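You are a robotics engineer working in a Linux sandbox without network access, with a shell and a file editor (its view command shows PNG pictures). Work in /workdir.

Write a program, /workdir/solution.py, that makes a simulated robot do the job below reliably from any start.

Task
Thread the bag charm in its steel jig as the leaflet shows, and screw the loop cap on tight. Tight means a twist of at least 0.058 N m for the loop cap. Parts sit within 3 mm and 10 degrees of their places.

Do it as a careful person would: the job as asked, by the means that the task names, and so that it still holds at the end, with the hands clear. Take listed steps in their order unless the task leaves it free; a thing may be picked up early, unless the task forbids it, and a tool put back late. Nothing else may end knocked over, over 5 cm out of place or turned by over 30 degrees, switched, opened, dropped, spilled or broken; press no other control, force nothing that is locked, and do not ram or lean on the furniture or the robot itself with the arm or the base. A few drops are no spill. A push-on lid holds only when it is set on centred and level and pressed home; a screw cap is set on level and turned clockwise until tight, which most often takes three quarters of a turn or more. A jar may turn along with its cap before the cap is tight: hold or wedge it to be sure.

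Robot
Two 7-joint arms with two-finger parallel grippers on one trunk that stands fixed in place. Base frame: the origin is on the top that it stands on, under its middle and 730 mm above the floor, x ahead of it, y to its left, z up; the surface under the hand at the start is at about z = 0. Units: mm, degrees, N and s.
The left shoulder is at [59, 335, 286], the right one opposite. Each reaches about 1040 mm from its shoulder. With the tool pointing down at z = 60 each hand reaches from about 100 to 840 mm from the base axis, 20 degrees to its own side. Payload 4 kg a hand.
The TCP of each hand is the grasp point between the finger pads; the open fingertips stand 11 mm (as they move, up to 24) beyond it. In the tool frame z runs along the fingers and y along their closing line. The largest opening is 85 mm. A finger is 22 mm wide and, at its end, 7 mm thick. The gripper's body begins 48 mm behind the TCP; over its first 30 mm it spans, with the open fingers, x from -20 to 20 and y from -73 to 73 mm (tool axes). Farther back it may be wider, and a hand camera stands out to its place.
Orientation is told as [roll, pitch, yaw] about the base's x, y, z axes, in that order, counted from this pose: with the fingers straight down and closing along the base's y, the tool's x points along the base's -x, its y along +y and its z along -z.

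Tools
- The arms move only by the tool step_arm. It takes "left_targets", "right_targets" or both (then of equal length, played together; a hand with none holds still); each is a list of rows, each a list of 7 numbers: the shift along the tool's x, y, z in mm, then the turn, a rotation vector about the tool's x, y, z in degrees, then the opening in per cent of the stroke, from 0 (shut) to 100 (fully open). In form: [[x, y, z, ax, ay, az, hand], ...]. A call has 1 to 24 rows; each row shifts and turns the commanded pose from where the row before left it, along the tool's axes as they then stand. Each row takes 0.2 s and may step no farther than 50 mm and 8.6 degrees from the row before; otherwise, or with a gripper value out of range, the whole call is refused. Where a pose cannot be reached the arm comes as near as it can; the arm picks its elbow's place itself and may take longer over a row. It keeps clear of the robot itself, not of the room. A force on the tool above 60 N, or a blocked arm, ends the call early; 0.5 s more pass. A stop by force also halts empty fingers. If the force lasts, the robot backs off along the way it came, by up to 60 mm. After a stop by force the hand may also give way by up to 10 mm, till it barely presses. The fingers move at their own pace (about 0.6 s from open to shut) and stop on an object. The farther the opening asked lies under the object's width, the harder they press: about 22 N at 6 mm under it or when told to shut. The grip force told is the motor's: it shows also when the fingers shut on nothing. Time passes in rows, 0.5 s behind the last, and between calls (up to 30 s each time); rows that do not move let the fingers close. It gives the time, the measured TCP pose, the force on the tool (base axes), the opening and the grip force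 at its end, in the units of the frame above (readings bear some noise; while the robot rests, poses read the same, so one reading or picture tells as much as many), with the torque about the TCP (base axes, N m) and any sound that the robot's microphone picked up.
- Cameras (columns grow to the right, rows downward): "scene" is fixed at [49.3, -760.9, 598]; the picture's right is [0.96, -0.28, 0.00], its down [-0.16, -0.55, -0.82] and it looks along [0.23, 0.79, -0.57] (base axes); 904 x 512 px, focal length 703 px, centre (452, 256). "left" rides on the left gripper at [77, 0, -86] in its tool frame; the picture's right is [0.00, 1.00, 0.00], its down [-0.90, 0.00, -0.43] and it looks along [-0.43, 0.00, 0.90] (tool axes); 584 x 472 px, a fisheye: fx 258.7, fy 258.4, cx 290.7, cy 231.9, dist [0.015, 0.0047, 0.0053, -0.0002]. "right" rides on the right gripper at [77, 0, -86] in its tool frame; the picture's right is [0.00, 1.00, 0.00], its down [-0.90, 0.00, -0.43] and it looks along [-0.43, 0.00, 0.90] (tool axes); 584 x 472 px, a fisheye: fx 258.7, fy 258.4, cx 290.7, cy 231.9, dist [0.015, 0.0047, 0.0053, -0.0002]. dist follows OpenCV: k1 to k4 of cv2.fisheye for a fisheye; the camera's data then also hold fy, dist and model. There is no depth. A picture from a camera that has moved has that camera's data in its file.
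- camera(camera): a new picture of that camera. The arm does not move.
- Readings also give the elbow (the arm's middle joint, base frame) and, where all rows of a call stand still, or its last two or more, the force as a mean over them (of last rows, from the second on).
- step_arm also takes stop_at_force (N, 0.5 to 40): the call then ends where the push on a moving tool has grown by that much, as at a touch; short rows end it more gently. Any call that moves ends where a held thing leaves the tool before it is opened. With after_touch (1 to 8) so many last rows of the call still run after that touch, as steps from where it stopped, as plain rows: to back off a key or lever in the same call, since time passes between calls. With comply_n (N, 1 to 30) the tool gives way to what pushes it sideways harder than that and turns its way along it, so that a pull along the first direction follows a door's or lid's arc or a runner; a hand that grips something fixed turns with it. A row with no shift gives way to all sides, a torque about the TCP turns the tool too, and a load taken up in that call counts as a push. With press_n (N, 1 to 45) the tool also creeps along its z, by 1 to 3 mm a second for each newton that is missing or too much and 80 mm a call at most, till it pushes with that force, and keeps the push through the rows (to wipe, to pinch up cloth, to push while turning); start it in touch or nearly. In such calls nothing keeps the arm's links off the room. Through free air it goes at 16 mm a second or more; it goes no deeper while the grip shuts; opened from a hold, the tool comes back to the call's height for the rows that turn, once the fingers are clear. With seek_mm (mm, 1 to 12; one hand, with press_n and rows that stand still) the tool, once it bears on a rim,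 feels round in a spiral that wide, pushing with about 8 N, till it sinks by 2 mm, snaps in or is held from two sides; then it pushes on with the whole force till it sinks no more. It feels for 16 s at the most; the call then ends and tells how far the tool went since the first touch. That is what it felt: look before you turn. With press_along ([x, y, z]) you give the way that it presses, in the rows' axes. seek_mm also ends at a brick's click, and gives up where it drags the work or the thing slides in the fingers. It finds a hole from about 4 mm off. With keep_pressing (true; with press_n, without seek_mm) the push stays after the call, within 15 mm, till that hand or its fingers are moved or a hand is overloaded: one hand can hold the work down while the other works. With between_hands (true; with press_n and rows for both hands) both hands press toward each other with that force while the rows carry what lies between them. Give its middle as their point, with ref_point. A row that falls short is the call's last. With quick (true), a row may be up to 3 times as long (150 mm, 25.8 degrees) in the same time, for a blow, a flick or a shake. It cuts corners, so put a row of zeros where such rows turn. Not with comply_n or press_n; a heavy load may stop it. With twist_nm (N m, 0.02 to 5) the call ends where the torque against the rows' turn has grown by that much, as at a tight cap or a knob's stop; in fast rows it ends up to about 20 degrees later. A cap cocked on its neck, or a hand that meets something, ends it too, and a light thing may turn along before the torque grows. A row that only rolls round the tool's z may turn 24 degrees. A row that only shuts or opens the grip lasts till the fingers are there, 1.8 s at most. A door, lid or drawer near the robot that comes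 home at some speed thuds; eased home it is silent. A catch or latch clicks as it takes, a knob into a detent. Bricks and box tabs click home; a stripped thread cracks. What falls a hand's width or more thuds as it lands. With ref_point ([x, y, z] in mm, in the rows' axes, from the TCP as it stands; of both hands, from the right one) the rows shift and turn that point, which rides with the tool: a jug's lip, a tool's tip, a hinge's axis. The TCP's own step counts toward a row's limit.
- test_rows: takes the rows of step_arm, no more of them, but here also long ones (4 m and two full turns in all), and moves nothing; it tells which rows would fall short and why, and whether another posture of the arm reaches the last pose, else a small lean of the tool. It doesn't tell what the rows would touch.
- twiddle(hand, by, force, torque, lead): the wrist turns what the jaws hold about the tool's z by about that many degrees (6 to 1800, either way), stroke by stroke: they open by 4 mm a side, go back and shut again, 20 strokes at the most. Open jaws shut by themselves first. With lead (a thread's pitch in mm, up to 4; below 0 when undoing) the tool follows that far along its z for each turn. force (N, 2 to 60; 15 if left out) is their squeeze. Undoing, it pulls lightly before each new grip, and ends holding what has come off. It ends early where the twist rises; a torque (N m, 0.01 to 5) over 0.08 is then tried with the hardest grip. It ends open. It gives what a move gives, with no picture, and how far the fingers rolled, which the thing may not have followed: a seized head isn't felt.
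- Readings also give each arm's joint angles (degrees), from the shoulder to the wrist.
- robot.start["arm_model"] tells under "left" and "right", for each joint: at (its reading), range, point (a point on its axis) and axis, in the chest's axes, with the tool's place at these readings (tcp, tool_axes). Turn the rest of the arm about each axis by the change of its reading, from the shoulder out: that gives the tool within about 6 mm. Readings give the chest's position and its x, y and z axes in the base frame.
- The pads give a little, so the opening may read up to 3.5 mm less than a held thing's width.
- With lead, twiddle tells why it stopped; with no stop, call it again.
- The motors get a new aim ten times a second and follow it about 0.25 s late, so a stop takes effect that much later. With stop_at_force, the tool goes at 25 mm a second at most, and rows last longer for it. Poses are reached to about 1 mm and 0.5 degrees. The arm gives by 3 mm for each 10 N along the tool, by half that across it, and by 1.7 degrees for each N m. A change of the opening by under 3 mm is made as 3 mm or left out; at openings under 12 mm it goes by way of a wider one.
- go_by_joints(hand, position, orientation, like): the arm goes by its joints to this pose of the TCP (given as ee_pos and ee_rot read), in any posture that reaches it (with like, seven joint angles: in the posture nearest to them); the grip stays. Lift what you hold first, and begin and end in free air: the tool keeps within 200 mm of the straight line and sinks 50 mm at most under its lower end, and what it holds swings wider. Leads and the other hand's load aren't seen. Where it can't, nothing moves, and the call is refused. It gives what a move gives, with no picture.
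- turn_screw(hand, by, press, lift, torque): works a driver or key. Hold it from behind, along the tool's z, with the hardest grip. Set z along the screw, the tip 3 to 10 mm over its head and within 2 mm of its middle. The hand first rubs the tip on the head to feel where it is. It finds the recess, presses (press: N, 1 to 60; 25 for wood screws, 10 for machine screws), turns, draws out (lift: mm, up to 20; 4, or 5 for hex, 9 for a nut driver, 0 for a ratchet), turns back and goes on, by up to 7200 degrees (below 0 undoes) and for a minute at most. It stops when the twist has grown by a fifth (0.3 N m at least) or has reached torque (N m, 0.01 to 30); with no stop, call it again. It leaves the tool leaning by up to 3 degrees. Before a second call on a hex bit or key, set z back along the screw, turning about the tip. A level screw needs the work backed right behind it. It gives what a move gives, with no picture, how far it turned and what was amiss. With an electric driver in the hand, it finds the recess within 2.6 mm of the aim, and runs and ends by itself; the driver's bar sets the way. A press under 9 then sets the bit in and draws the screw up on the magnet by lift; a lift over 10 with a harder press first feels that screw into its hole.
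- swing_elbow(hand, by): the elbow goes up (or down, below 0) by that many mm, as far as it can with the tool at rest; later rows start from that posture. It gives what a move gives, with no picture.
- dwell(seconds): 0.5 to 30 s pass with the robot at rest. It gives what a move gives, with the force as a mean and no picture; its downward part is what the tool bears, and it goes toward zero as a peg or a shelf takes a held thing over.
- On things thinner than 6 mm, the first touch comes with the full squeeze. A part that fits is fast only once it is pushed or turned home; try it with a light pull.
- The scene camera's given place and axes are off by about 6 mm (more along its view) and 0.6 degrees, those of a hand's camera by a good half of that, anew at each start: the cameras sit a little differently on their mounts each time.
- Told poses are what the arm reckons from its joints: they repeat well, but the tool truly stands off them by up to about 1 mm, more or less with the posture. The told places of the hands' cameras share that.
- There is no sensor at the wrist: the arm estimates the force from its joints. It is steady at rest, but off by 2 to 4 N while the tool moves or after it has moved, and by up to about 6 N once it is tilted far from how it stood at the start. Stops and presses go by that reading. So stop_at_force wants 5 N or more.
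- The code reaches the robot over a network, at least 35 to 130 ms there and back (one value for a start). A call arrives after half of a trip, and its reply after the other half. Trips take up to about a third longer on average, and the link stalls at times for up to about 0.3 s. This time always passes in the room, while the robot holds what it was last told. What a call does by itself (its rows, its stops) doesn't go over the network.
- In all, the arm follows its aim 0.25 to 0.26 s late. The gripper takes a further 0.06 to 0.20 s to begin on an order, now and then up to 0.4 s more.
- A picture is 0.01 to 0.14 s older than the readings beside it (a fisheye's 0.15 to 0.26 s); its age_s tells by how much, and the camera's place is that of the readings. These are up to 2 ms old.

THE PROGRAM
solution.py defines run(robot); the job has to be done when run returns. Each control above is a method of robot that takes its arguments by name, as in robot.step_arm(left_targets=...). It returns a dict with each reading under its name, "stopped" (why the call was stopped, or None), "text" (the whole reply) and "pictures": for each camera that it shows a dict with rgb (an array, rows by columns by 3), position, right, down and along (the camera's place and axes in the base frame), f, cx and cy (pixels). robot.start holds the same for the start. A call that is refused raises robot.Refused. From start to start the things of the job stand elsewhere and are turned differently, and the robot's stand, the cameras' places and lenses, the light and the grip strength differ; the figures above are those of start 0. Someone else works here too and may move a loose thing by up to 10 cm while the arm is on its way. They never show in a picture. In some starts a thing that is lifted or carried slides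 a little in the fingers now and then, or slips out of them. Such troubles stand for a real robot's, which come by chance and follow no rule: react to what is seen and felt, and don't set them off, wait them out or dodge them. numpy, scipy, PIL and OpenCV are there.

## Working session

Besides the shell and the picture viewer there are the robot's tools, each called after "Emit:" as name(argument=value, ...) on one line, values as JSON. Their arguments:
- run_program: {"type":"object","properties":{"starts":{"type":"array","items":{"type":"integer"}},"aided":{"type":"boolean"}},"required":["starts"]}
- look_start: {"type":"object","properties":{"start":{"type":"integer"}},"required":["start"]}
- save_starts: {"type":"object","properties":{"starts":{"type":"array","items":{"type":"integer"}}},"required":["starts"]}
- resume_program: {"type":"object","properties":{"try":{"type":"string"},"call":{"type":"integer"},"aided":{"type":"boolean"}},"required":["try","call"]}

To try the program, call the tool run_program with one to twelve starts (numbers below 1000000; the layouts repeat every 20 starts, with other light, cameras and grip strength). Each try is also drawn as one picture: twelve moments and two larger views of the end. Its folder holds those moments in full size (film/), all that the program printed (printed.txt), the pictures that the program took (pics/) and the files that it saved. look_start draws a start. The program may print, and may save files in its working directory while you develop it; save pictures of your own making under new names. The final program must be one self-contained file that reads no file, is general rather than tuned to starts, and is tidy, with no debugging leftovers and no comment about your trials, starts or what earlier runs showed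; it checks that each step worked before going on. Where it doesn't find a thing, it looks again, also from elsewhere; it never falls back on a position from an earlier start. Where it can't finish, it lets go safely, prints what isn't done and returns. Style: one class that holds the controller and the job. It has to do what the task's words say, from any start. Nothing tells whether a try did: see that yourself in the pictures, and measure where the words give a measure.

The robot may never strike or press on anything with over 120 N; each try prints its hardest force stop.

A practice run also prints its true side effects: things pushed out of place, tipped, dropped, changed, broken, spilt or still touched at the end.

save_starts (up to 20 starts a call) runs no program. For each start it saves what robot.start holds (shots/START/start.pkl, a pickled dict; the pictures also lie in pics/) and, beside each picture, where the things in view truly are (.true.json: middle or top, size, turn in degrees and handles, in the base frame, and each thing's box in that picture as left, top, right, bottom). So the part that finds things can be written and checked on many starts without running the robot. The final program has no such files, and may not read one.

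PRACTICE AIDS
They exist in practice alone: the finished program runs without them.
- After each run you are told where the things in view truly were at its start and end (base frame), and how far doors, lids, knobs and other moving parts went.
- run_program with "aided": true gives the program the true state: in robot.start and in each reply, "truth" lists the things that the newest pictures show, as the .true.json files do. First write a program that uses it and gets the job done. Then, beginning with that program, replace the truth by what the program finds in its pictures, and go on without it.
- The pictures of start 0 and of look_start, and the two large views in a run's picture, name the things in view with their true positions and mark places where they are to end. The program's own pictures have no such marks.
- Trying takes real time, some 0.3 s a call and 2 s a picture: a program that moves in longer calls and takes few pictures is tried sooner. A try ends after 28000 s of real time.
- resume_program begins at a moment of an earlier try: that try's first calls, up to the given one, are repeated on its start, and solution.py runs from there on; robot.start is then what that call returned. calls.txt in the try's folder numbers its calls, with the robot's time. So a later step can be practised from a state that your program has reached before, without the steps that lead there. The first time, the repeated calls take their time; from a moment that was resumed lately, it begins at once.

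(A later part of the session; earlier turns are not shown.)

View /workdir/runs/039_start54/film.png

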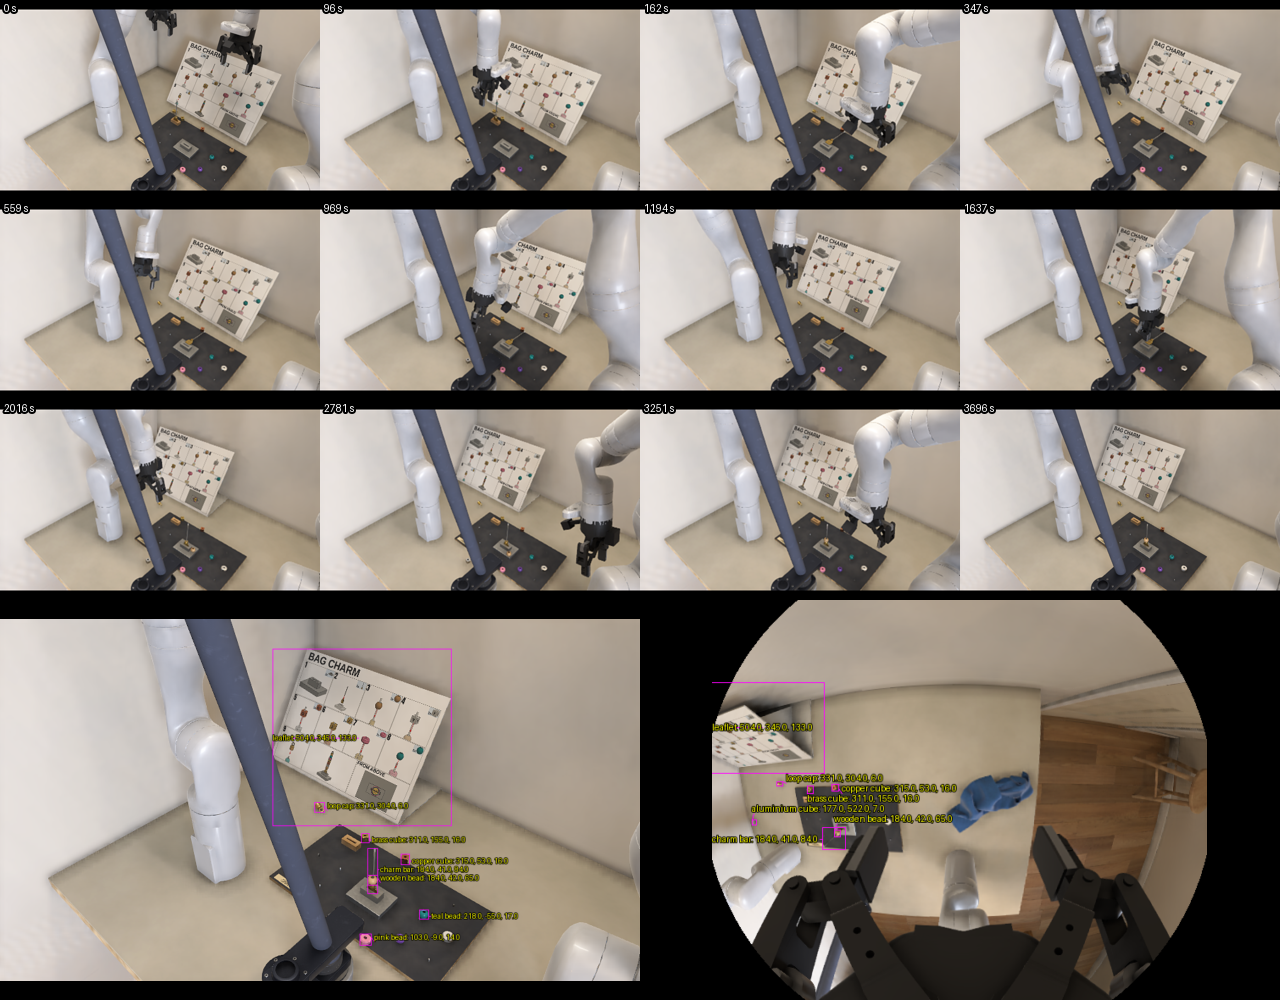

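```bash
cd /workdir; wc -l src/*.py; cat src/00_head.py src/10_motion.py
```

```text
    94 src/00_head.py
   307 src/10_motion.py
   119 src/20_sight.py
   188 src/21_fit.py
   186 src/22_find.py
   184 src/30_plan.py
   464 src/40_job.py
     4 src/50_run.py
   148 src/aided.py
     1 src/am.py
   143 src/dev.py
     9 src/dev_init.py
    15 src/drop.py
    16 src/hold.py
    24 src/stress.py
  1902 total
"""Threads the bag charm in its jig and screws the loop cap on. Units: mm, degrees, N."""
from collections import namedtuple
from contextlib import suppress
from functools import partial
from itertools import product
from types import SimpleNamespace as Record

import cv2
import numpy as np
from scipy import ndimage
from scipy.sparse.csgraph import dijkstra
from scipy.spatial.distance import cdist
from scipy.spatial.transform import Rotation

HANDS = ("right", "left")
SIDE = {"left": 1.0, "right": -1.0}
X, Y, Z = np.eye(3)
DOWN = np.diag([-1.0, 1.0, -1.0])

# The gripper, in its tool frame.
STROKE, PAD_END, PAD_HALF, PALM = 85.0, 24.0, 11.0, -48.0
LENS = np.array([77.0, 0.0, -86.0])

# The work board and what is fitted to it, in the board's frame.
BOARD = np.array([110.0, 190.0, 9.0])
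JIG_AT, HOLDER_AT = np.array([-20.0, 0.0, 0.0]), np.array([72.0, 125.0, 0.0])
PINS = [(x, y) for x in (-62.0, 0.0) for y in (-155.0, -95.0, 95.0, 155.0)] + [(72.0, -125.0)]
PLATE_TOP, JIG_TOP, SLOT_FLOOR = 19.0, 37.0, 21.0
BAR_LENGTH, COLLAR_TOP = 127.0, 36.0
CAP_GRIP, LOOP_GRIP, PITCH, TIGHT = 168.0, 179.0, 0.7, 0.058
CELL = 2.0
LOOP_YAW = 90.0 + 65.0
DETOUR, SHAKY = 9.0, 200.0
EMPTY = np.zeros((0, 4))

# Hues as log(red / green), log(green / blue) against the table's.
HUES = {"wood": (0.18, 0.25), "aluminium": (-0.02, -0.07), "copper": (0.43, 0.32), "brass": (0.14, 0.49),
        "pink": (0.41, -0.24), "teal": (-1.06, -0.1), "purple": (0.35, -0.8)}

# The parts in the leaflet's order. A part's frame has z along the bar; its bulk lies that far up from its middle.
BAR, CAP = "charm bar", "loop cap"
Part = namedtuple("Part", "shape colour width height bulk contrast reversible letter", defaults=[0.0, 1.0, False, None])
PARTS = {
    BAR: Part("bar", "brass", 3.2, BAR_LENGTH, bulk=-48.0, contrast=0.7),
    "wooden bead": Part("ball", "wood", 18.0, 16.0, reversible=True),
    "aluminium cube": Part("cube", "aluminium", 14.0, 14.0, letter="Y"),
    "copper cube": Part("cube", "copper", 14.0, 14.0, reversible=True, letter="O"),
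    "brass cube": Part("cube", "brass", 14.0, 14.0, letter="J"),
    "pink bead": Part("disc", "pink", 20.0, 10.0, reversible=True),
    "teal bead": Part("ball", "teal", 17.0, 15.0, reversible=True),
    CAP: Part("cap", "brass", 14.0, 14.0, bulk=3.0),
}
LOOK_ALIKES = {BAR: ["brass cube", CAP], "aluminium cube": ["pink bead"], "brass cube": [CAP], CAP: ["brass cube"]}
LETTERS = {
    "Y": [[(0, -3.7), (0, -2), (0, -0.3), (1.25, 1.6), (2.5, 3.5)], [(0, -0.3), (-1.25, 1.6), (-2.5, 3.5)]],
    "O": [[(2.9 * np.cos(angle), 3.3 * np.sin(angle)) for angle in np.linspace(0, 2 * np.pi, 11)]],
    "J": [[(-0.6, 3.1), (1.5, 3.1), (1.5, 0.5), (1.5, -2.1), (0.7, -3.2), (-1.1, -3.2), (-2.2, -1.9)]],
}


class Failed(Exception):
    """A step that did not work."""


class OutOfReach(Failed):
    """A pose that an arm cannot take, or has no clear way to."""


class Lost(Exception):
    """A thing that cannot be found."""


def unit(v):
    v = np.asarray(v, float)
    return v / (np.linalg.norm(v, axis=-1, keepdims=True) + 1e-12)


def turn(axis, angle):
    """Rotation matrices about an axis, for one angle or many."""
    return Rotation.from_rotvec(np.multiply.outer(angle, axis), degrees=True).as_matrix()


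def heading(v):
    return np.degrees(np.arctan2(v[..., 1], v[..., 0]))


def frame(z, near_x):
    """Axes (as columns) with the given z, and x as near as can be to near_x."""
    z = unit(z)
    y = unit(np.cross(z, near_x))
    return np.stack([np.cross(y, z), y, np.broadcast_to(z, y.shape)], -1)


class CharmJob:
    # ------------------------------------------------------------------ arm model

    def read_arms(self):
        """Takes the shoulders, link lengths and joint ranges from the robot's own model."""
        self.arm = {}
        for hand in HANDS:
            model = self.robot.start["arm_model"][hand]
            point = np.array(model["point"] + [model["tcp"]]) + self.state["chest position"]
            shoulder = np.array([*point[0, :2], point[1, 2]])
            lengths = np.linalg.norm(np.diff([shoulder, *point[3::2]], axis=0), axis=1)
            self.arm[hand] = Record(shoulder=shoulder, lengths=lengths, range=np.array(model["range"]))

    def postures(self, hand, pos, axes):
        """Elbow-up joint angles for many tool poses, and how far each is from a limit or a singularity."""
        arm, side = self.arm[hand], SIDE[hand]
        upper, fore, tool = arm.lengths
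        pos, axes = np.reshape(pos, (-1, 3)), np.reshape(axes, (-1, 3, 3))
        reach = pos - tool * axes[:, :, 2] - arm.shoulder
        span, out = np.linalg.norm(reach, axis=1), np.hypot(reach[:, 0], reach[:, 1])
        swing = np.degrees(np.arctan2(reach[:, 1], reach[:, 0]))
        elbow = np.arccos(np.clip((span ** 2 - upper ** 2 - fore ** 2) / (2 * upper * fore), -1, 1))
        lean = np.arctan2(out, reach[:, 2]) - np.arctan2(fore * np.sin(elbow), upper + fore * np.cos(elbow))
        lean, elbow = np.degrees(lean), np.degrees(elbow)
        rest = np.swapaxes(turn(Z, swing) @ turn(Y, lean + elbow), 1, 2) @ axes * [-1, -1, 1]
        flip = np.where(rest[:, 0, 2] < -0.8 * np.hypot(rest[:, 0, 2], rest[:, 1, 2]), -1, 1)
        wrist = np.degrees([np.arctan2(flip * rest[:, 1, 2], flip * rest[:, 0, 2]),
                            flip * np.arccos(np.clip(rest[:, 2, 2], -1, 1)),
                            np.arctan2(flip * rest[:, 2, 1], -flip * rest[:, 2, 0])])
        joints = np.stack([-side * swing, lean, 0 * lean, elbow, side * wrist[0], wrist[1], side * wrist[2]], 1)
        room = np.minimum(joints - arm.range[:, 0], arm.range[:, 1] - joints)
        ease = np.min([room[:, 1:6].min(1), room[:, 6] / 2, abs(wrist[1]) - 6, elbow - 20, (out - 90) / 3,
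                       (135 - abs(swing)) / 2], axis=0)
        return joints, ease

    def chain(self, hand, joints):
        """Elbow, wrist, tool place and tool axes for many postures."""
        arm, side = self.arm[hand], SIDE[hand]
        q = (np.reshape(joints, (-1, 7)) * [-side, 1, side, 1, side, 1, side]).T
        upper = turn(Z, q[0]) @ turn(Y, q[1]) @ turn(Z, q[2])
        fore = upper @ turn(Y, q[3]) @ turn(Z, q[4])
        axes = fore @ turn(Y, q[5]) @ turn(Z, q[6]) * [-1, -1, 1]
        elbow = arm.shoulder + arm.lengths[0] * upper[:, :, 2]
        wrist = elbow + arm.lengths[1] * fore[:, :, 2]
        return elbow, wrist, wrist + arm.lengths[2] * axes[:, :, 2], axes

    @staticmethod
    def finger_end(gap):
        """How far the fingertips stand beyond the TCP at an opening."""
        return PAD_END - 57.0 + np.sqrt(57.0 ** 2 - (gap / 2 - 6.2) ** 2)

    def finger_balls(self, gap):
        """The two fingers as balls (x, y, z, radius) in the tool frame."""
        end, half = self.finger_end(gap), gap / 2
        rim = [*product(np.linspace(-PAD_HALF, PAD_HALF, 9), [0]), *product((-PAD_HALF, PAD_HALF), (3, 6, 9, 13))]
        balls = [(x, half + y, end - z, 0) for x, z in rim for y in (0, 7)]
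        balls += [(x, half + 8, end - z, 8) for x in (-4, 4) for z in (18, 30)]
        return np.concatenate([balls, np.multiply(balls, [1, -1, 1, 1])])

    @staticmethod
    def hand_balls(gap):
        """The knuckles, body, cameras and wrist as balls in the tool frame."""
        half = gap / 2
        paired = [(0, half + 18, -26, 20), (0, half + 22, -45, 20), (0, 45, -62, 24), (0, 18, -72, 24),
                  (68, 24, -158, 27)]
        middle = [(0, 0, z, 41) for z in range(-105, -290, -25)]
        middle += [(85, 0, -103, 26), (55, 0, -125, 15), (-45, 0, -110, 28)]
        return np.concatenate([paired, np.multiply(paired, [1, -1, 1, 1]), middle])

    def tool_balls(self, gap):
        return np.concatenate([self.hand_balls(gap), self.finger_balls(gap)[::3]])

    @staticmethod
    def carried(balls, pos, axes):
        """Tool-frame balls in the base frame, for many tool poses."""
        centres = np.reshape(pos, (-1, 1, 3)) + balls[:, :3] @ np.swapaxes(np.reshape(axes, (-1, 3, 3)), 1, 2)
        return np.concatenate([centres, np.broadcast_to(balls[:, 3:], (*centres.shape[:2], 1))], 2)

    def arm_balls(self, hand, joints, tool):
        """The arm's links and the given tool balls in the base frame, for many postures."""
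        elbow, wrist, pos, axes = self.chain(hand, joints)
        shoulder = self.arm[hand].shoulder
        links = [(shoulder + t * (elbow - shoulder), r) for t, r in ((0.5, 55), (0.75, 62), (1, 76))]
        links += [(elbow + t * (wrist - elbow), r) for t, r in ((0.25, 62), (0.5, 50), (0.75, 48), (1, 60))]
        links = np.stack([np.column_stack([c, np.full(len(c), r)]) for c, r in links], 1)
        return np.concatenate([links, self.carried(tool, pos, axes)], 1)

    # ------------------------------------------------------------------ keeping clear

    def on_board(self, place):
        return self.board.pos + self.board.axes @ place

    def filled(self):
        """How far up from its foot the bar is covered."""
        return COLLAR_TOP + sum(PARTS[name].height for name in self.done if name != BAR)

    def fixtures(self):
        """The robot's stand, the walls and the leaflet as boxes (origin, axes, low corner, high corner)."""
        boxes = [(np.zeros(3), np.eye(3), low, high) for low, high in (
            ((-125, -24, 0), (52, 24, 118)), ((-125, -24, 82), (74, 24, 118)), ((-38, -38, 0), (38, 38, 75)),
            ((-24, -52, 0), (24, 52, 50)))]
        boxes.append((110 * Z, turn(Y, -13.0), (-24, -20, 0), (18, 20, 900)))
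        boxes.append((110 * Z, turn(Y, -13.0), (-90, -90, 740), (90, 90, 950)))
        if self.board:
            boxes += [(self.board.pos, self.board.axes, low, high) for low, high in (
                ((-2000, 515, 0), (2000, 900, 2000)), ((-2000, -1200, 0), (2000, -640, 2000)),
                ((385, -2000, 0), (900, 2000, 2000)))]
        if self.leaflet:
            boxes.append((self.leaflet.pos, self.leaflet.axes, (0, -270, 0), (150, 270, 305)))
        return boxes

    def obstacles(self, with_bar):
        """All boxes that the arms keep off."""
        boxes = self.fixtures() + [(np.zeros(3), np.eye(3), (-2000, -2000, -500), (2000, 2000, 0))]
        if self.board:
            local = [(-BOARD, BOARD), (HOLDER_AT - (10, 19, 0), HOLDER_AT + (10, 19, 23))]
            local += [((x - 2, y - 2, 0), (x + 2, y + 2, 17)) for x, y in PINS]
            boxes += [(self.board.pos, self.board.axes, low, high) for low, high in local]
        if self.jig:
            boxes += [(self.jig.pos, self.jig.axes, (-x, -y, 0), (x, y, z))
                      for x, y, z in ((31, 41, PLATE_TOP), (11, 21, JIG_TOP))]
        if self.bar and with_bar:
            boxes += [(self.bar.pos, self.bar.axes, (-r, -r, 0), (r, r, z))
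                      for r, z in ((9, self.filled() + 15 * (CAP in self.done)), (3, BAR_LENGTH))]
        return boxes

    @staticmethod
    def distances(points, boxes):
        """How far each point is from each box; negative inside it."""
        origins, axes, low, high = (np.float32(column) for column in zip(*boxes))
        middles = np.einsum("bi,bij->jb", origins, axes) + (low + high).T / 2
        out = abs(np.float32(points) @ axes.T - middles[:, None]) - (high - low).T[:, None] / 2
        return np.sqrt(np.square(np.maximum(out, 0)).sum(0)) + np.minimum(out.max(0), 0)

    def clearance(self, hand, balls, with_bar=True):
        """For many sets of balls, the least distance of each set to every obstacle and to the other arm."""
        centres, radii = balls[..., :3], balls[..., 3]
        boxes = self.distances(centres.reshape(-1, 3), self.obstacles(with_bar)).reshape(*radii.shape, -1)
        gaps = list((boxes - radii[..., None]).min(1).T)
        for arm in self.arm.values():
            offset = centres - arm.shoulder
            column = np.hypot(np.hypot(offset[..., 0], offset[..., 1]), np.maximum(offset[..., 2], 0)) - 50
            gaps.append((np.minimum(column, np.linalg.norm(offset, axis=2) - 76) - radii).min(1))
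        other = self.other(hand)
        bulk = np.array([(0, 0, -25, 75), (25, 0, -125, 90), (0, 0, -230, 55)])
        if self.pose(other)[0][2] < 400:
            bulk = np.concatenate([self.hand_balls(self.gap(other)), [(0, 0, 6, 20 + self.gap(other) / 2)]])
        apart = [(np.linalg.norm(centres - ball[:3], axis=2) - ball[3] - radii).min(1)
                 for ball in self.arm_balls(other, self.joints(other), bulk)[0]]
        return np.stack(gaps + [np.min(apart, 0) - 15], 1)

    def rate_poses(self, hand, pos, axes, gap, with_bar=True, fingers=True):
        """A cost for each tool pose: infinite out of reach or too near something, zero when easy."""
        joints, ease = self.postures(hand, pos, axes)
        cost = np.full(len(joints), np.inf)
        good = ease > 3
        if good.any():
            tool = self.tool_balls(gap) if fingers else self.hand_balls(gap)
            room = self.clearance(hand, self.arm_balls(hand, joints[good], tool), with_bar).min(1)
            squeeze = np.maximum(1 - ease[good] / 18, 0) ** 2 + np.maximum(1 - room / 30, 0) ** 2
            cost[good] = np.where(room > 4, 3 * squeeze, np.inf)
        return cost

    def room_at(self, hand, joints):
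        """The clearances of an arm and its load, for many postures."""
        tool = np.concatenate([self.tool_balls(self.opening[hand]), self.load[hand]])
        return self.clearance(hand, self.arm_balls(hand, joints, tool))

    def way_is_clear(self, hand, start, end):
        """Whether the straight way between two postures keeps about as far off everything as its ends do."""
        room = self.room_at(hand, np.linspace(start, end, int(abs(end - start).max()) + 8))
        ends = np.minimum(room[0], room[-1])
        return bool((room >= np.minimum(np.minimum(0.6 * ends, ends - 1), 20)).all())

    # ------------------------------------------------------------------ moving

    @staticmethod
    def other(hand):
        return HANDS[1 - HANDS.index(hand)]

    def joints(self, hand):
        return np.array(self.state[hand + "_joint angles"])

    def pose(self, hand):
        """The measured place and axes of a tool."""
        axes = Rotation.from_euler("xyz", self.state[hand + "_ee_rot"], degrees=True).as_matrix() @ DOWN
        return np.array(self.state[hand + "_ee_pos"]), axes

    def gap(self, hand):
        return self.state[hand + "_finger_gap"]

    @staticmethod
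    def rest_pose(hand):
        return np.array([390.0, 325.0 * SIDE[hand], 510.0]), turn(Y, -10.0) @ turn(Z, 180.0) @ DOWN

    def hop(self, hand, pos, axes, joints, splits=3):
        """One straight move by the joints. Where the tool would bow out far, the robot takes a way of its own
        choosing: such a move, or one that it refuses, is made in halves."""
        way = np.linspace(self.joints(hand), joints, 9)
        _, _, places, turns = self.chain(hand, way)
        sag = min(places[0, 2], pos[2]) - places[:, 2].min()
        bow = np.linalg.norm(places - np.linspace(places[0], pos, 9), axis=1).max()
        if sag < 35 and bow < 170:
            angles = Rotation.from_matrix(axes @ DOWN).as_euler("xyz", degrees=True)
            with suppress(self.robot.Refused):
                self.state = self.robot.go_by_joints(hand=hand, position=pos.tolist(), orientation=angles.tolist(),
                                                     like=joints.tolist())
                self.trail[hand] = [self.aim[hand], *self.trail[hand][:11]]
                self.aim[hand] = self.pose(hand) if self.state["stopped"] else (pos, axes)
                if self.state["stopped"]:
                    raise Failed(f"the {hand} arm was stopped on its way ({self.state['stopped']})")
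                return
        if not splits:
            raise OutOfReach(f"the {hand} arm cannot get there")
        self.hop(hand, places[4], turns[4], way[4], splits - 1)
        self.hop(hand, pos, axes, joints, splits - 1)

    def waypoints(self, hand, here, goal):
        """Poses that a way may pass: the last ones taken, some over and round its ends, and a grid over the work."""
        stops = list(self.trail[hand])
        for pos, axes in (here, goal):
            level = frame(-Z, axes[:, 0])
            stops += [(pos - 50 * axes[:, 2], axes), (pos + (90, 0, 50), axes)]
            stops += zip(pos + self.random.normal((20, 0, 80), 50, (20, 3)),
                         turn(self.random.normal(0, 15, (20, 3)), 1.0) @ axes)
            for height in (90, 150, 210, 270, 340):
                if height > pos[2]:
                    stops.append((np.array([*pos[:2], height]), axes))
                stops.append((np.array([*(pos - 150 * axes[:, 2])[:2], height]), level))
            for x, y, z in ((300, 0, 230), (400, 100, 300), (250, 100, 320), (330, 250, 340), (300, -100, 230),
                            (180, -60, 210), (200, -170, 130), (330, -180, 200)):
                stops.append((np.array([x, y * SIDE[hand], z], float), level))
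        return stops

    def travel(self, hand, pos, axes):
        """Takes the tool to a pose in free air by the shortest clear chain of joint moves."""
        stops = [self.aim[hand], (pos, axes)] + self.waypoints(hand, self.aim[hand], (pos, axes))
        joints, ease = self.postures(hand, [p for p, _ in stops], [a for _, a in stops])
        joints[0], ease[0] = self.joints(hand), 1
        room = self.room_at(hand, joints).min(1)
        room[:2] = np.inf
        usable, toll = (ease > 0) & (room > 3), 12 + 3 * np.maximum(24 - room, 0)
        length = toll[:, None] + toll + np.linalg.norm((joints[:, None] - joints) * (1, 1, 1, 1, 0.5, 0.7, 0.3), axis=2)
        length *= np.outer(usable, usable)
        clear = set()
        while True:
            after = dijkstra(length, indices=1, return_predecessors=True)[1]
            if after[0] < 0:
                raise OutOfReach(f"no clear way for the {hand} arm")
            route = [0]
            while route[-1] != 1:
                route.append(after[route[-1]])
            for leg in sorted(zip(route, route[1:]), key=min):
                if leg not in clear and not self.way_is_clear(hand, *joints[list(leg)]):
                    length[leg] = length[leg[::-1]] = 0
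                    break
                clear.add(leg)
            else:
                break
        for stop in route[1:]:
            self.hop(hand, *stops[stop], joints[stop])

    def park(self, hand):
        pos, axes = self.rest_pose(hand)
        if np.linalg.norm(self.pose(hand)[0] - pos) > 5:
            self.travel(hand, pos, axes)

    def play(self, hand, rows, **options):
        opening = 100 * self.opening[hand] / STROKE
        self.state = self.robot.step_arm(**{hand + "_targets": [[*map(float, row), opening] for row in rows]},
                                         **options)

    def slide(self, hand, pos, axes=None, step=10.0, **options):
        """Moves the tool in a straight line. Tells whether it went all the way."""
        start, start_axes = self.aim[hand]
        axes = start_axes if axes is None else axes
        shift = pos - start
        spin = Rotation.from_matrix(start_axes.T @ axes).as_rotvec(degrees=True)
        count = int(np.clip(np.ceil(max(np.linalg.norm(shift) / step, np.linalg.norm(spin) / 5)), 1, 24))
        self.play(hand, [[*shift @ start_axes @ turn(spin, i / count) / count, *spin / count]
                         for i in range(count)], **options)
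        reached = self.pose(hand)
        if self.state["stopped"]:
            pos = start + unit(shift) * ((reached[0] - start) @ unit(shift))
        on_line = np.linalg.norm(reached[0] - pos) < 3 and abs(reached[1] - axes).max() < 0.03
        self.aim[hand] = (pos, axes) if on_line else reached
        return on_line and not self.state["stopped"]

    def shift(self, hand, by, **options):
        return self.slide(hand, self.aim[hand][0] + by, **options)

    def set_grip(self, hand, gap):
        self.opening[hand] = float(gap)
        self.play(hand, [np.zeros(6)])

    def feel(self, hand):
        """The mean force and torque on a tool at rest."""
        self.state = self.robot.dwell(seconds=1.5)
        return np.array([*self.state[hand + "_ft_force"], *self.state[hand + "_ft_torque"]])

    def easiest(self, hand, pos, axes, cost=0.0):
        """Of many tool poses the one that costs least with the way to it."""
        pos, axes = np.array(pos), np.array(axes)
        effort = abs(self.postures(hand, pos, axes)[0] - self.joints(hand)).max(1) / 150
        cost = cost + effort + self.rate_poses(hand, pos, axes, self.opening[hand])
        if np.isinf(cost.min()):
            raise OutOfReach(f"the {hand} hand cannot get there")
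        return pos[cost.argmin()], axes[cost.argmin()]
```

```bash
cd /workdir; cat src/20_sight.py src/21_fit.py
```

```text
    # ------------------------------------------------------------------ cameras

    def snap(self, hand):
        """A picture by a hand's camera at rest, as lightness and two hues, with all that places it."""
        self.state = self.robot.dwell(seconds=0.5)
        picture = self.robot.camera(camera=hand)["pictures"][hand]
        rgb = cv2.GaussianBlur(np.asarray(picture["rgb"], np.float32), (0, 0), 0.6)
        tones = np.log(rgb + 6) @ np.float32([[1 / 3, 1, 0], [1 / 3, -1, 1], [1 / 3, 0, -1]])
        view = Record(hand=hand, tones=tones, eye=np.array(picture["position"]), tool=self.pose(hand),
                      axes=np.stack([picture[key] for key in ("right", "down", "along")], 1), gap=self.gap(hand),
                      focal=np.array([picture["f"], picture["fy"]]), bend=np.array(picture["dist"]),
                      centre=np.array([picture["cx"], picture["cy"]]))
        view.clear = self.clear_pixels(view)
        return view

    def look(self, hand, target, toward, distance, camera_side=(0, 0, 0)):
        """A picture of a target from about the given direction, in a list that is empty if out of reach."""
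        self.park(self.other(hand))
        aside, options = frame(toward, (0.6, 0.8, 0.01)), []
        for off, around in [(0, 0)] + [(off, around) for off in (12, 26) for around in range(0, 360, 60)]:
            sight = -aside @ turn(Z, around) @ turn(Y, off) @ Z
            rolled = frame(sight, (0.6, 0.8, 0.01)) @ turn(Z, np.arange(0, 360, 30.0))
            for slant in (-8.0, 8.0, 24.0):
                for farther in (1.0, 1.35):
                    for axes in rolled @ turn(Y, slant):
                        cost = off / 12 + 5 * farther + 3 * axes[2, 2] - 3 * axes[:, 0] @ camera_side
                        options.append((target - sight * distance * farther - axes @ LENS, axes, cost))
        pos, axes, cost = map(np.array, zip(*options))
        any_opening = np.concatenate([self.tool_balls(gap) for gap in np.linspace(0, STROKE, 4)])
        cost[self.clearance(hand, self.carried(any_opening, pos, axes)).min(1) < 6] = np.inf
        try:
            self.travel(hand, *self.easiest(hand, pos, axes, cost))
        except OutOfReach:
            return []
        if self.opening[hand] < STROKE:
            self.set_grip(hand, STROKE)
        return [self.snap(hand)]

    def clear_pixels(self, view):
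        """One where a picture shows the room, zero on the lens's rim and on the hand's own fingers."""
        clear = np.zeros(view.tones.shape[:2], np.float32)
        cv2.circle(clear, (clear.shape[1] // 2, clear.shape[0] // 2), clear.shape[1] // 2 - 8, 1, -1)
        half, end = view.gap / 2, self.finger_end(view.gap)
        sections = [(11.5, half - 0.5, half + 8, end), (11.5, half - 0.5, half + 8, end - 10),
                    (11.5, half - 0.5, half + 20, end - 14), (14, half - 0.5, half + 36, end - 38),
                    (20, half / 2 - 2, half + 45, end - 52), (20, 0, 85, PALM - 20), (45, 0, 85, PALM - 40)]
        blocks = list(zip(sections, sections[1:])) + [((24, 0, 45, PALM + 3), sections[-1])]
        for side in (1, -1):
            for block in blocks:
                corners = np.array([(x, side * y, z) for w, *ys, z in block for x in (w, -w) for y in ys])
                pixels = self.project(view, view.tool[0] + corners @ view.tool[1].T)
                cv2.fillConvexPoly(clear, cv2.convexHull(np.int32(pixels.round())), 0)
        return clear

    def project(self, view, points, lens=None):
        """The pixels that show points of the base frame."""
        lens = self.lens[view.hand] if lens is None else lens
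        local = (points - view.eye - view.axes @ lens[:3]) @ (view.axes @ turn(lens[3:6], 1.0))
        aside = np.sqrt(local[..., 0] ** 2 + local[..., 1] ** 2) + 1e-9
        angle = np.minimum(np.arctan2(aside, local[..., 2]), 1.6)
        spread = angle * np.polyval([*view.bend[::-1], 1], angle ** 2)
        return view.centre + view.focal * local[..., :2] * (spread / aside)[..., None]

    @staticmethod
    def sample(image, pixels):
        return cv2.remap(image, np.float32(pixels), None, cv2.INTER_LINEAR)

    def known_edges(self, view, board):
        """Short pieces of the board's and the fingers' outlines, each with the dark side on its left."""
        x, y, yaw, growth = board
        axes, lines = turn(Z, yaw), []
        corners = (BOARD + (growth, growth, 0)) * [(1, -1, 1), (1, 1, 1), (-1, 1, 1), (-1, -1, 1)]
        eye = (view.eye - self.board.pos) @ self.board.axes
        for first, last in zip(corners, np.roll(corners, -1, 0)):
            outward = unit(np.cross(last - first, Z))
            if eye @ outward < BOARD @ abs(outward) + 10:
                lines.append(np.linspace(first, last, 50)[1:-1] @ axes.T + (x, y, 0))
        half, end = view.gap / 2, self.finger_end(view.gap)
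        for first, last in (((11, half + 1, end - 3.8), (11, half + 6, end - 3.8)),
                            ((-7, half + 0.1, end), (4, half + 0.1, end)),
                            ((-11, half, end - 24), (-11, half, end - 6))):
            for side in (1, -1):
                lines.append(view.tool[0] + np.linspace(first, last, 4)[::side] * (1, side, 1) @ view.tool[1].T)
        return np.concatenate([np.stack([line[:-1], line[1:]], 1) for line in lines])

    def edge_equations(self, view, values, reach):
        """What the known edges in a picture say of the lens and the board, as normal equations."""
        def drawn(values):
            return self.project(view, self.known_edges(view, values[6:]), values)

        ends = drawn(values)
        middles, normals = ends.mean(1), unit(ends[:, 1] - ends[:, 0])[:, ::-1] * (-1, 1)
        steps = np.arange(-reach, reach, 0.1)
        across = np.exp(self.sample(view.tones, middles[:, None] + steps[:, None] * normals[:, None])[..., 0])
        rise = ndimage.gaussian_filter1d(across, 6, order=1)
        offsets = steps[rise.argmax(1)]
        good = (rise.max(1) > 0.8) & (self.sample(view.clear, [middles + (reach + 3) * normals])[0] > 0.9)
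        slopes = np.transpose([((drawn(values + step).mean(1) - middles) * normals).sum(1) * 100
                               for step in np.eye(10) / 100])
        on_finger = (np.arange(len(ends)) >= len(ends) - 18)[:, None]
        pose_error = np.hstack([slopes[:, :6] * ~on_finger * (0.4, 0.4, 0.4, 0.08, 0.08, 0.08),
                                slopes[:, :3] * on_finger * 0.25])
        noise = np.where(good, 0.1 + reach / 20 + offsets ** 2, 1e9)
        weighted = np.linalg.solve(np.diag(noise) + pose_error @ pose_error.T, slopes).T
        return weighted @ np.column_stack([slopes, offsets + slopes @ values])

    def calibrate(self, hand, views):
        """Finds how a hand's camera truly sits, and where the board is, from edges of known shape."""
        guess = np.array([0] * 6 + [*self.board.pos[:2], heading(self.board.axes[:, 0]), -0.3])
        trust = np.array([4, 4, 8, 0.3, 0.3, 0.3, 15, 15, 3, 0.2]) ** -2.0
        self.lens[hand] = guess
        for reach in (22, 22, 14, 14, 8, 8, 5, 4, 3, 3):
            self.equations[hand] = np.column_stack([np.diag(trust), trust * guess])
            self.refine_lens(hand, views, reach)

    def refine_lens(self, hand, views, reach=4):
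        self.equations[hand] += sum(self.edge_equations(view, self.lens[hand], reach) for view in views)
        self.lens[hand] = np.linalg.solve(self.equations[hand][:, :-1], self.equations[hand][:, -1])

    # ------------------------------------------------------------------ outlines of things

    @staticmethod
    def strokes(points, faces=(0, 0), radius=0.0, dark=0.0, weight=1.0):
        """Rows (middle, direction, two face normals, radius, dark inside) for an edge through the points."""
        points = np.asarray(points, float)
        rows = np.zeros((len(points) - 1, 14))
        rows[:, :3], rows[:, 3:6] = (points[1:] + points[:-1]) / 2, np.diff(points, axis=0) * weight
        rows[:, 6:9], rows[:, 9:12] = faces
        rows[:, 12:] = radius, dark
        return rows

    @staticmethod
    def circle(radius, z, count=16):
        return turn(Z, np.linspace(0, 360, count + 1)) @ (radius, 0, z)

    @staticmethod
    def turned(rows, axes):
        return np.column_stack([(rows[:, :12].reshape(-1, 4, 3) @ axes.T).reshape(-1, 12), rows[:, 12:]])

    def tube(self, points, radius, **options):
        return np.concatenate([self.strokes(points[::way], radius=radius, **options) for way in (1, -1)])

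    def rim(self, radius, z, face, slope=0.0, **options):
        """A round edge between a face (None for the mantle) and a surface that leans by the slope."""
        rows = self.strokes(self.circle(radius, z, 20), **options)
        outward = unit(rows[:, :3] * (1, 1, 0))
        rows[:, 6:9], rows[:, 9:12] = outward if face is None else face, unit(outward + slope * Z)
        return rows

    def box(self, half, low, high, step, **options):
        rows = []
        corners = np.array([(1, -1, 0), (1, 1, 0), (-1, 1, 0), (-1, -1, 0)]) * (*half, 0)
        for first, last in zip(corners, np.roll(corners, -1, 0)):
            along = unit(last - first)
            edges = ((first + high * Z, last + high * Z, Z), (first + low * Z, last + low * Z, -Z),
                     (last + low * Z, last + high * Z, along))
            for start, end, face in edges[:3 if high > low else 1]:
                points = np.linspace(start, end, int(np.linalg.norm(end - start) / step) + 2)
                rows.append(self.strokes(points, (np.cross(along, Z), face), **options))
        return np.concatenate(rows)

    def outline(self, name):
        """The edges that a thing can show, in its own frame, with z along its hole."""
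        if name == "jig":
            return np.concatenate([self.box((30, 40), BOARD[2], PLATE_TOP, 12),
                                   self.box((9.5, 19.5), PLATE_TOP, JIG_TOP, 8),
                                   self.box((2.1, 11.7), JIG_TOP, JIG_TOP, 5)])
        if name == "rod":
            bare = np.outer(np.linspace(self.filled() + 1, BAR_LENGTH, 20), Z)
            below = self.rim(6, COLLAR_TOP, Z)
            if self.done[1:]:
                below = self.outline(self.done[-1])
                below[:, 2] += self.filled() - PARTS[self.done[-1]].height / 2
                below[:, 3:6] /= 4
            return np.concatenate([self.tube(bare, 1.6), self.rim(1.6, BAR_LENGTH, Z), below])
        if name == BAR:
            side = np.array([(0, 0, 0), (0, 4, 0), (0, 8, 0), (0, 11, 3), (0, 11, 9), (0, 11, 15), (0, 11, 21), (0, 7, 25)])
            rows = np.concatenate([self.outline("rod"), self.strokes(side), self.strokes(side * (1, -1, 1)),
                                   self.tube(np.outer((27, 31, 35), Z), 6)])
            rows[:, 2] -= BAR_LENGTH / 2
            return rows
        part = PARTS[name]
        radius, top = part.width / 2, part.height / 2
        hole = self.strokes(self.circle(2.7, top - 0.3, 12), (Z, Z), dark=1, weight=1.5)
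        rows = [self.turned(hole, DOWN)] + [hole] * (part.shape != "cap")
        if part.shape == "ball":
            spokes = Rotation.create_group("I").apply(unit((1, 0.3, 0.1)))
            rows += [self.strokes([-spoke / 2, spoke / 2], radius=radius) for spoke in spokes]
        elif part.shape == "disc":
            rows.append(self.tube(np.outer(np.linspace(-3, 3, 3), Z), radius))
            for end in (1, -1):
                rows += [self.rim(radius, end * (top - 2), None, end), self.rim(radius - 2, end * top, end * Z, end)]
        elif part.shape == "cube":
            rows.append(self.box((radius, radius), -top, top, 4))
            for line in LETTERS[part.letter]:
                drawn = self.tube([(radius, *point) for point in line], 0.7, faces=(X, X), dark=1)
                rows += [self.turned(drawn, axes) for axes in turn(Z, np.arange(0, 360, 90.0))]
        else:
            rows += [self.tube(np.outer(np.linspace(-6, 4, 5), Z), radius), self.rim(radius - 0.3, 5, Z),
                     self.rim(radius - 0.3, -top, -Z), self.tube(self.circle(5, 0)[:, [0, 2, 1]] + 11.5 * Z, 1.2)]
        return np.concatenate(rows)

    def evidence(self, outline, view, pos, axes, reach=0.6, behind_fingers=True):
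        """For many poses, how plainly a picture shows each edge of an outline, and how much each counts."""
        sight = unit(np.einsum("hi,hij->hj", view.eye - pos - axes @ outline[:, :3].mean(0), axes))
        across = np.cross(outline[:, 3:6], sight[:, None])
        length = np.sqrt(np.einsum("hni,hni->hn", across, across)) + 1e-9
        facing = np.maximum(sight @ outline[:, 6:9].T, sight @ outline[:, 9:12].T)
        weight = length * np.clip(1.8 * facing + ~outline[:, 6:9].any(1), 0, 1)
        tones = []
        for side in (-reach, reach):
            points = outline[:, :3] + across * ((outline[:, 12] + side) / length)[..., None]
            pixels = self.project(view, pos[:, None] + points @ np.swapaxes(axes, 1, 2))
            tones.append(self.sample(view.tones, pixels))
        step = (tones[1] - tones[0]) * np.float32([1, 2, 2])
        contrast = np.where(outline[:, 13] > 0, step[..., 0], np.sqrt(np.einsum("hni,hni->hn", step, step)) - 0.04)
        if behind_fingers:
            weight = weight * self.sample(view.clear, pixels)
        return np.arcsinh(contrast / 0.1), weight

    def match(self, outline, views, pos, axes, reach=0.6, **options):
        """For many poses, how well the pictures bear out an outline."""
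        total = count = 0
        for view in views:
            shown, weight = self.evidence(outline, view, pos, axes, reach, **options)
            total, count = total + (shown * weight).sum(1), count + weight.sum(1)
        return total / (count + 10)

    def search(self, score, pos, axes, shifts, turns, rounds=10, scale=1.0):
        """The best pose near the given ones: rounds of ever smaller random shifts and turns (as rows)."""
        pos, axes = np.reshape(pos, (-1, 3)), np.reshape(axes, (-1, 3, 3))
        for index in range(rounds):
            marks = np.concatenate([score(pos[i:i + 300], axes[i:i + 300], 0.5 + 0.7 * scale)
                                    for i in range(0, len(pos), 300)])
            kept = np.argsort(-marks)[:max(40 >> index, 3)]
            if index == rounds - 1:
                return Record(pos=pos[kept[0]], axes=axes[kept[0]], mark=marks[kept[0]])
            picks = np.resize(kept, max(600 >> index, 150))
            steps = scale * self.random.normal(size=(len(picks), len(shifts) + len(turns)))
            steps *= (self.random.random(steps.shape) < 0.45) & (np.arange(len(picks)) >= len(kept))[:, None]
            pos = pos[picks] + steps[:, :len(shifts)] @ shifts
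            axes = turn(steps[:, len(shifts):] @ turns, 1.0) @ axes[picks]
            scale *= 0.75

    @staticmethod
    def ways_up(part):
        """The axes with which a part can rest on a level floor, but for its yaw."""
        lying = list(turn(X, 90.0) @ turn(Z, np.arange(0, 360, 30.0)))
        return np.array({"cube": Rotation.create_group("O").as_matrix(), "ball": [np.eye(3), DOWN], "bar": lying[3::6] * 5 + [np.eye(3)],
                         "disc": [np.eye(3), DOWN] * 12 + lying, "cap": [np.eye(3), lying[0]] * 4 + lying}[part.shape])

    @staticmethod
    def bulk(name, thing):
        return thing.pos + PARTS[name].bulk * thing.axes[..., 2]

    @staticmethod
    def spine(name):
        """Points along a part's axis, in its own frame, that lie near all of it."""
        reach = max(PARTS[name].height / 2 - 8, 0)
        return np.outer(np.linspace(-reach, reach, int(reach / 7) + 1), Z)

    def fit_part(self, name, views, near):
        """The pose of a loose part whose bulk lies near a place."""
        part, outline, count = PARTS[name], self.outline(name), 12000 if name == BAR else 3000
        ways_up, lowest = self.ways_up(part), min(part.width, part.height) / 2

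        def score(pos, axes, reach):
            up = abs(axes[:, 2])
            level = {"cube": up.max(1), "ball": up[:, 2], "disc": up[:, 2]}.get(
                part.shape, np.maximum(up[:, 2], np.hypot(up[:, 0], up[:, 1])))
            skew = np.minimum(np.arccos(np.minimum(level, 1)), 0.15) * (name != BAR)
            sunk = np.maximum(self.floor(pos) + lowest - 1 - pos[:, 2], 0)
            return self.match(outline, views, pos, axes, reach) - 0.5 * skew - 0.1 * sunk

        pos = near + self.random.normal(size=(count, 3)) * 2.5
        axes = turn(Z, self.random.uniform(0, 360, count)) @ self.random.choice(ways_up, count)
        leaning = np.arange(count) % 4 == 0
        pos[:, 2] = self.floor(pos) + max(lowest, 5) + leaning * self.random.uniform(0, 6, count)
        swing = 120 / max(part.width, part.height)
        axes = turn(self.random.normal(size=(count, 3)) * (10 + 2.5 * swing) * leaning[:, None], 1.0) @ axes
        found = self.search(score, pos - part.bulk * axes[:, :, 2], axes, np.eye(3), np.eye(3) * (1 + swing), rounds=6)
        others = {"cube": found.axes @ ways_up}.get(part.shape, found.axes @ turn(Z, np.arange(0, 180, 10.0)))
        if part.shape in ("ball", "disc"):
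            others = Rotation.random(1500, random_state=self.random).as_matrix()
        places = found.pos + np.outer(np.arange(-21, 22, 1.5) if name == BAR else 0, found.axes[:, 2])
        pos, axes = zip(*product(places, [found.axes, *others, np.eye(3)]))
        found = self.search(score, pos, axes, np.eye(3), found.axes.T * [[1 + swing], [1 + swing], [10]], scale=0.5)
        upright = abs(found.axes[2, 2])
        resting = self.floor(found.pos) + (part.height if upright > 0.9 else part.width) / 2
        if abs(found.pos[2] - resting) < 2 and (upright > 0.99 or upright < 0.1) and name != BAR:
            found.pos[2] = resting
        return found

    def refit(self, name, views, guess, shifts, turns, count=600, **options):
        """The pose that the pictures show near a guess; shifts and turns (as rows) are its usual errors."""
        outline, shifts, turns = self.outline(name), np.array(shifts), np.array(turns)
        per_shift, per_turn = np.linalg.pinv(shifts), np.linalg.pinv(turns)

        def score(pos, axes, reach):
            spin = np.degrees(np.cross(guess.axes.T, np.swapaxes(axes, 1, 2)).sum(1) / 2)
            error = np.hstack([(pos - guess.pos) @ per_shift, spin @ per_turn])
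            return self.match(outline, views, pos, axes, reach, **options) - 0.03 * np.log1p(error ** 2).sum(1)

        pos = guess.pos + 2 * self.random.normal(size=(count, len(shifts))) @ shifts
        axes = turn(2 * self.random.normal(size=(count, len(turns))) @ turns, 1.0) @ guess.axes
        return self.search(score, pos, axes, shifts, turns, rounds=9, scale=0.8)
```

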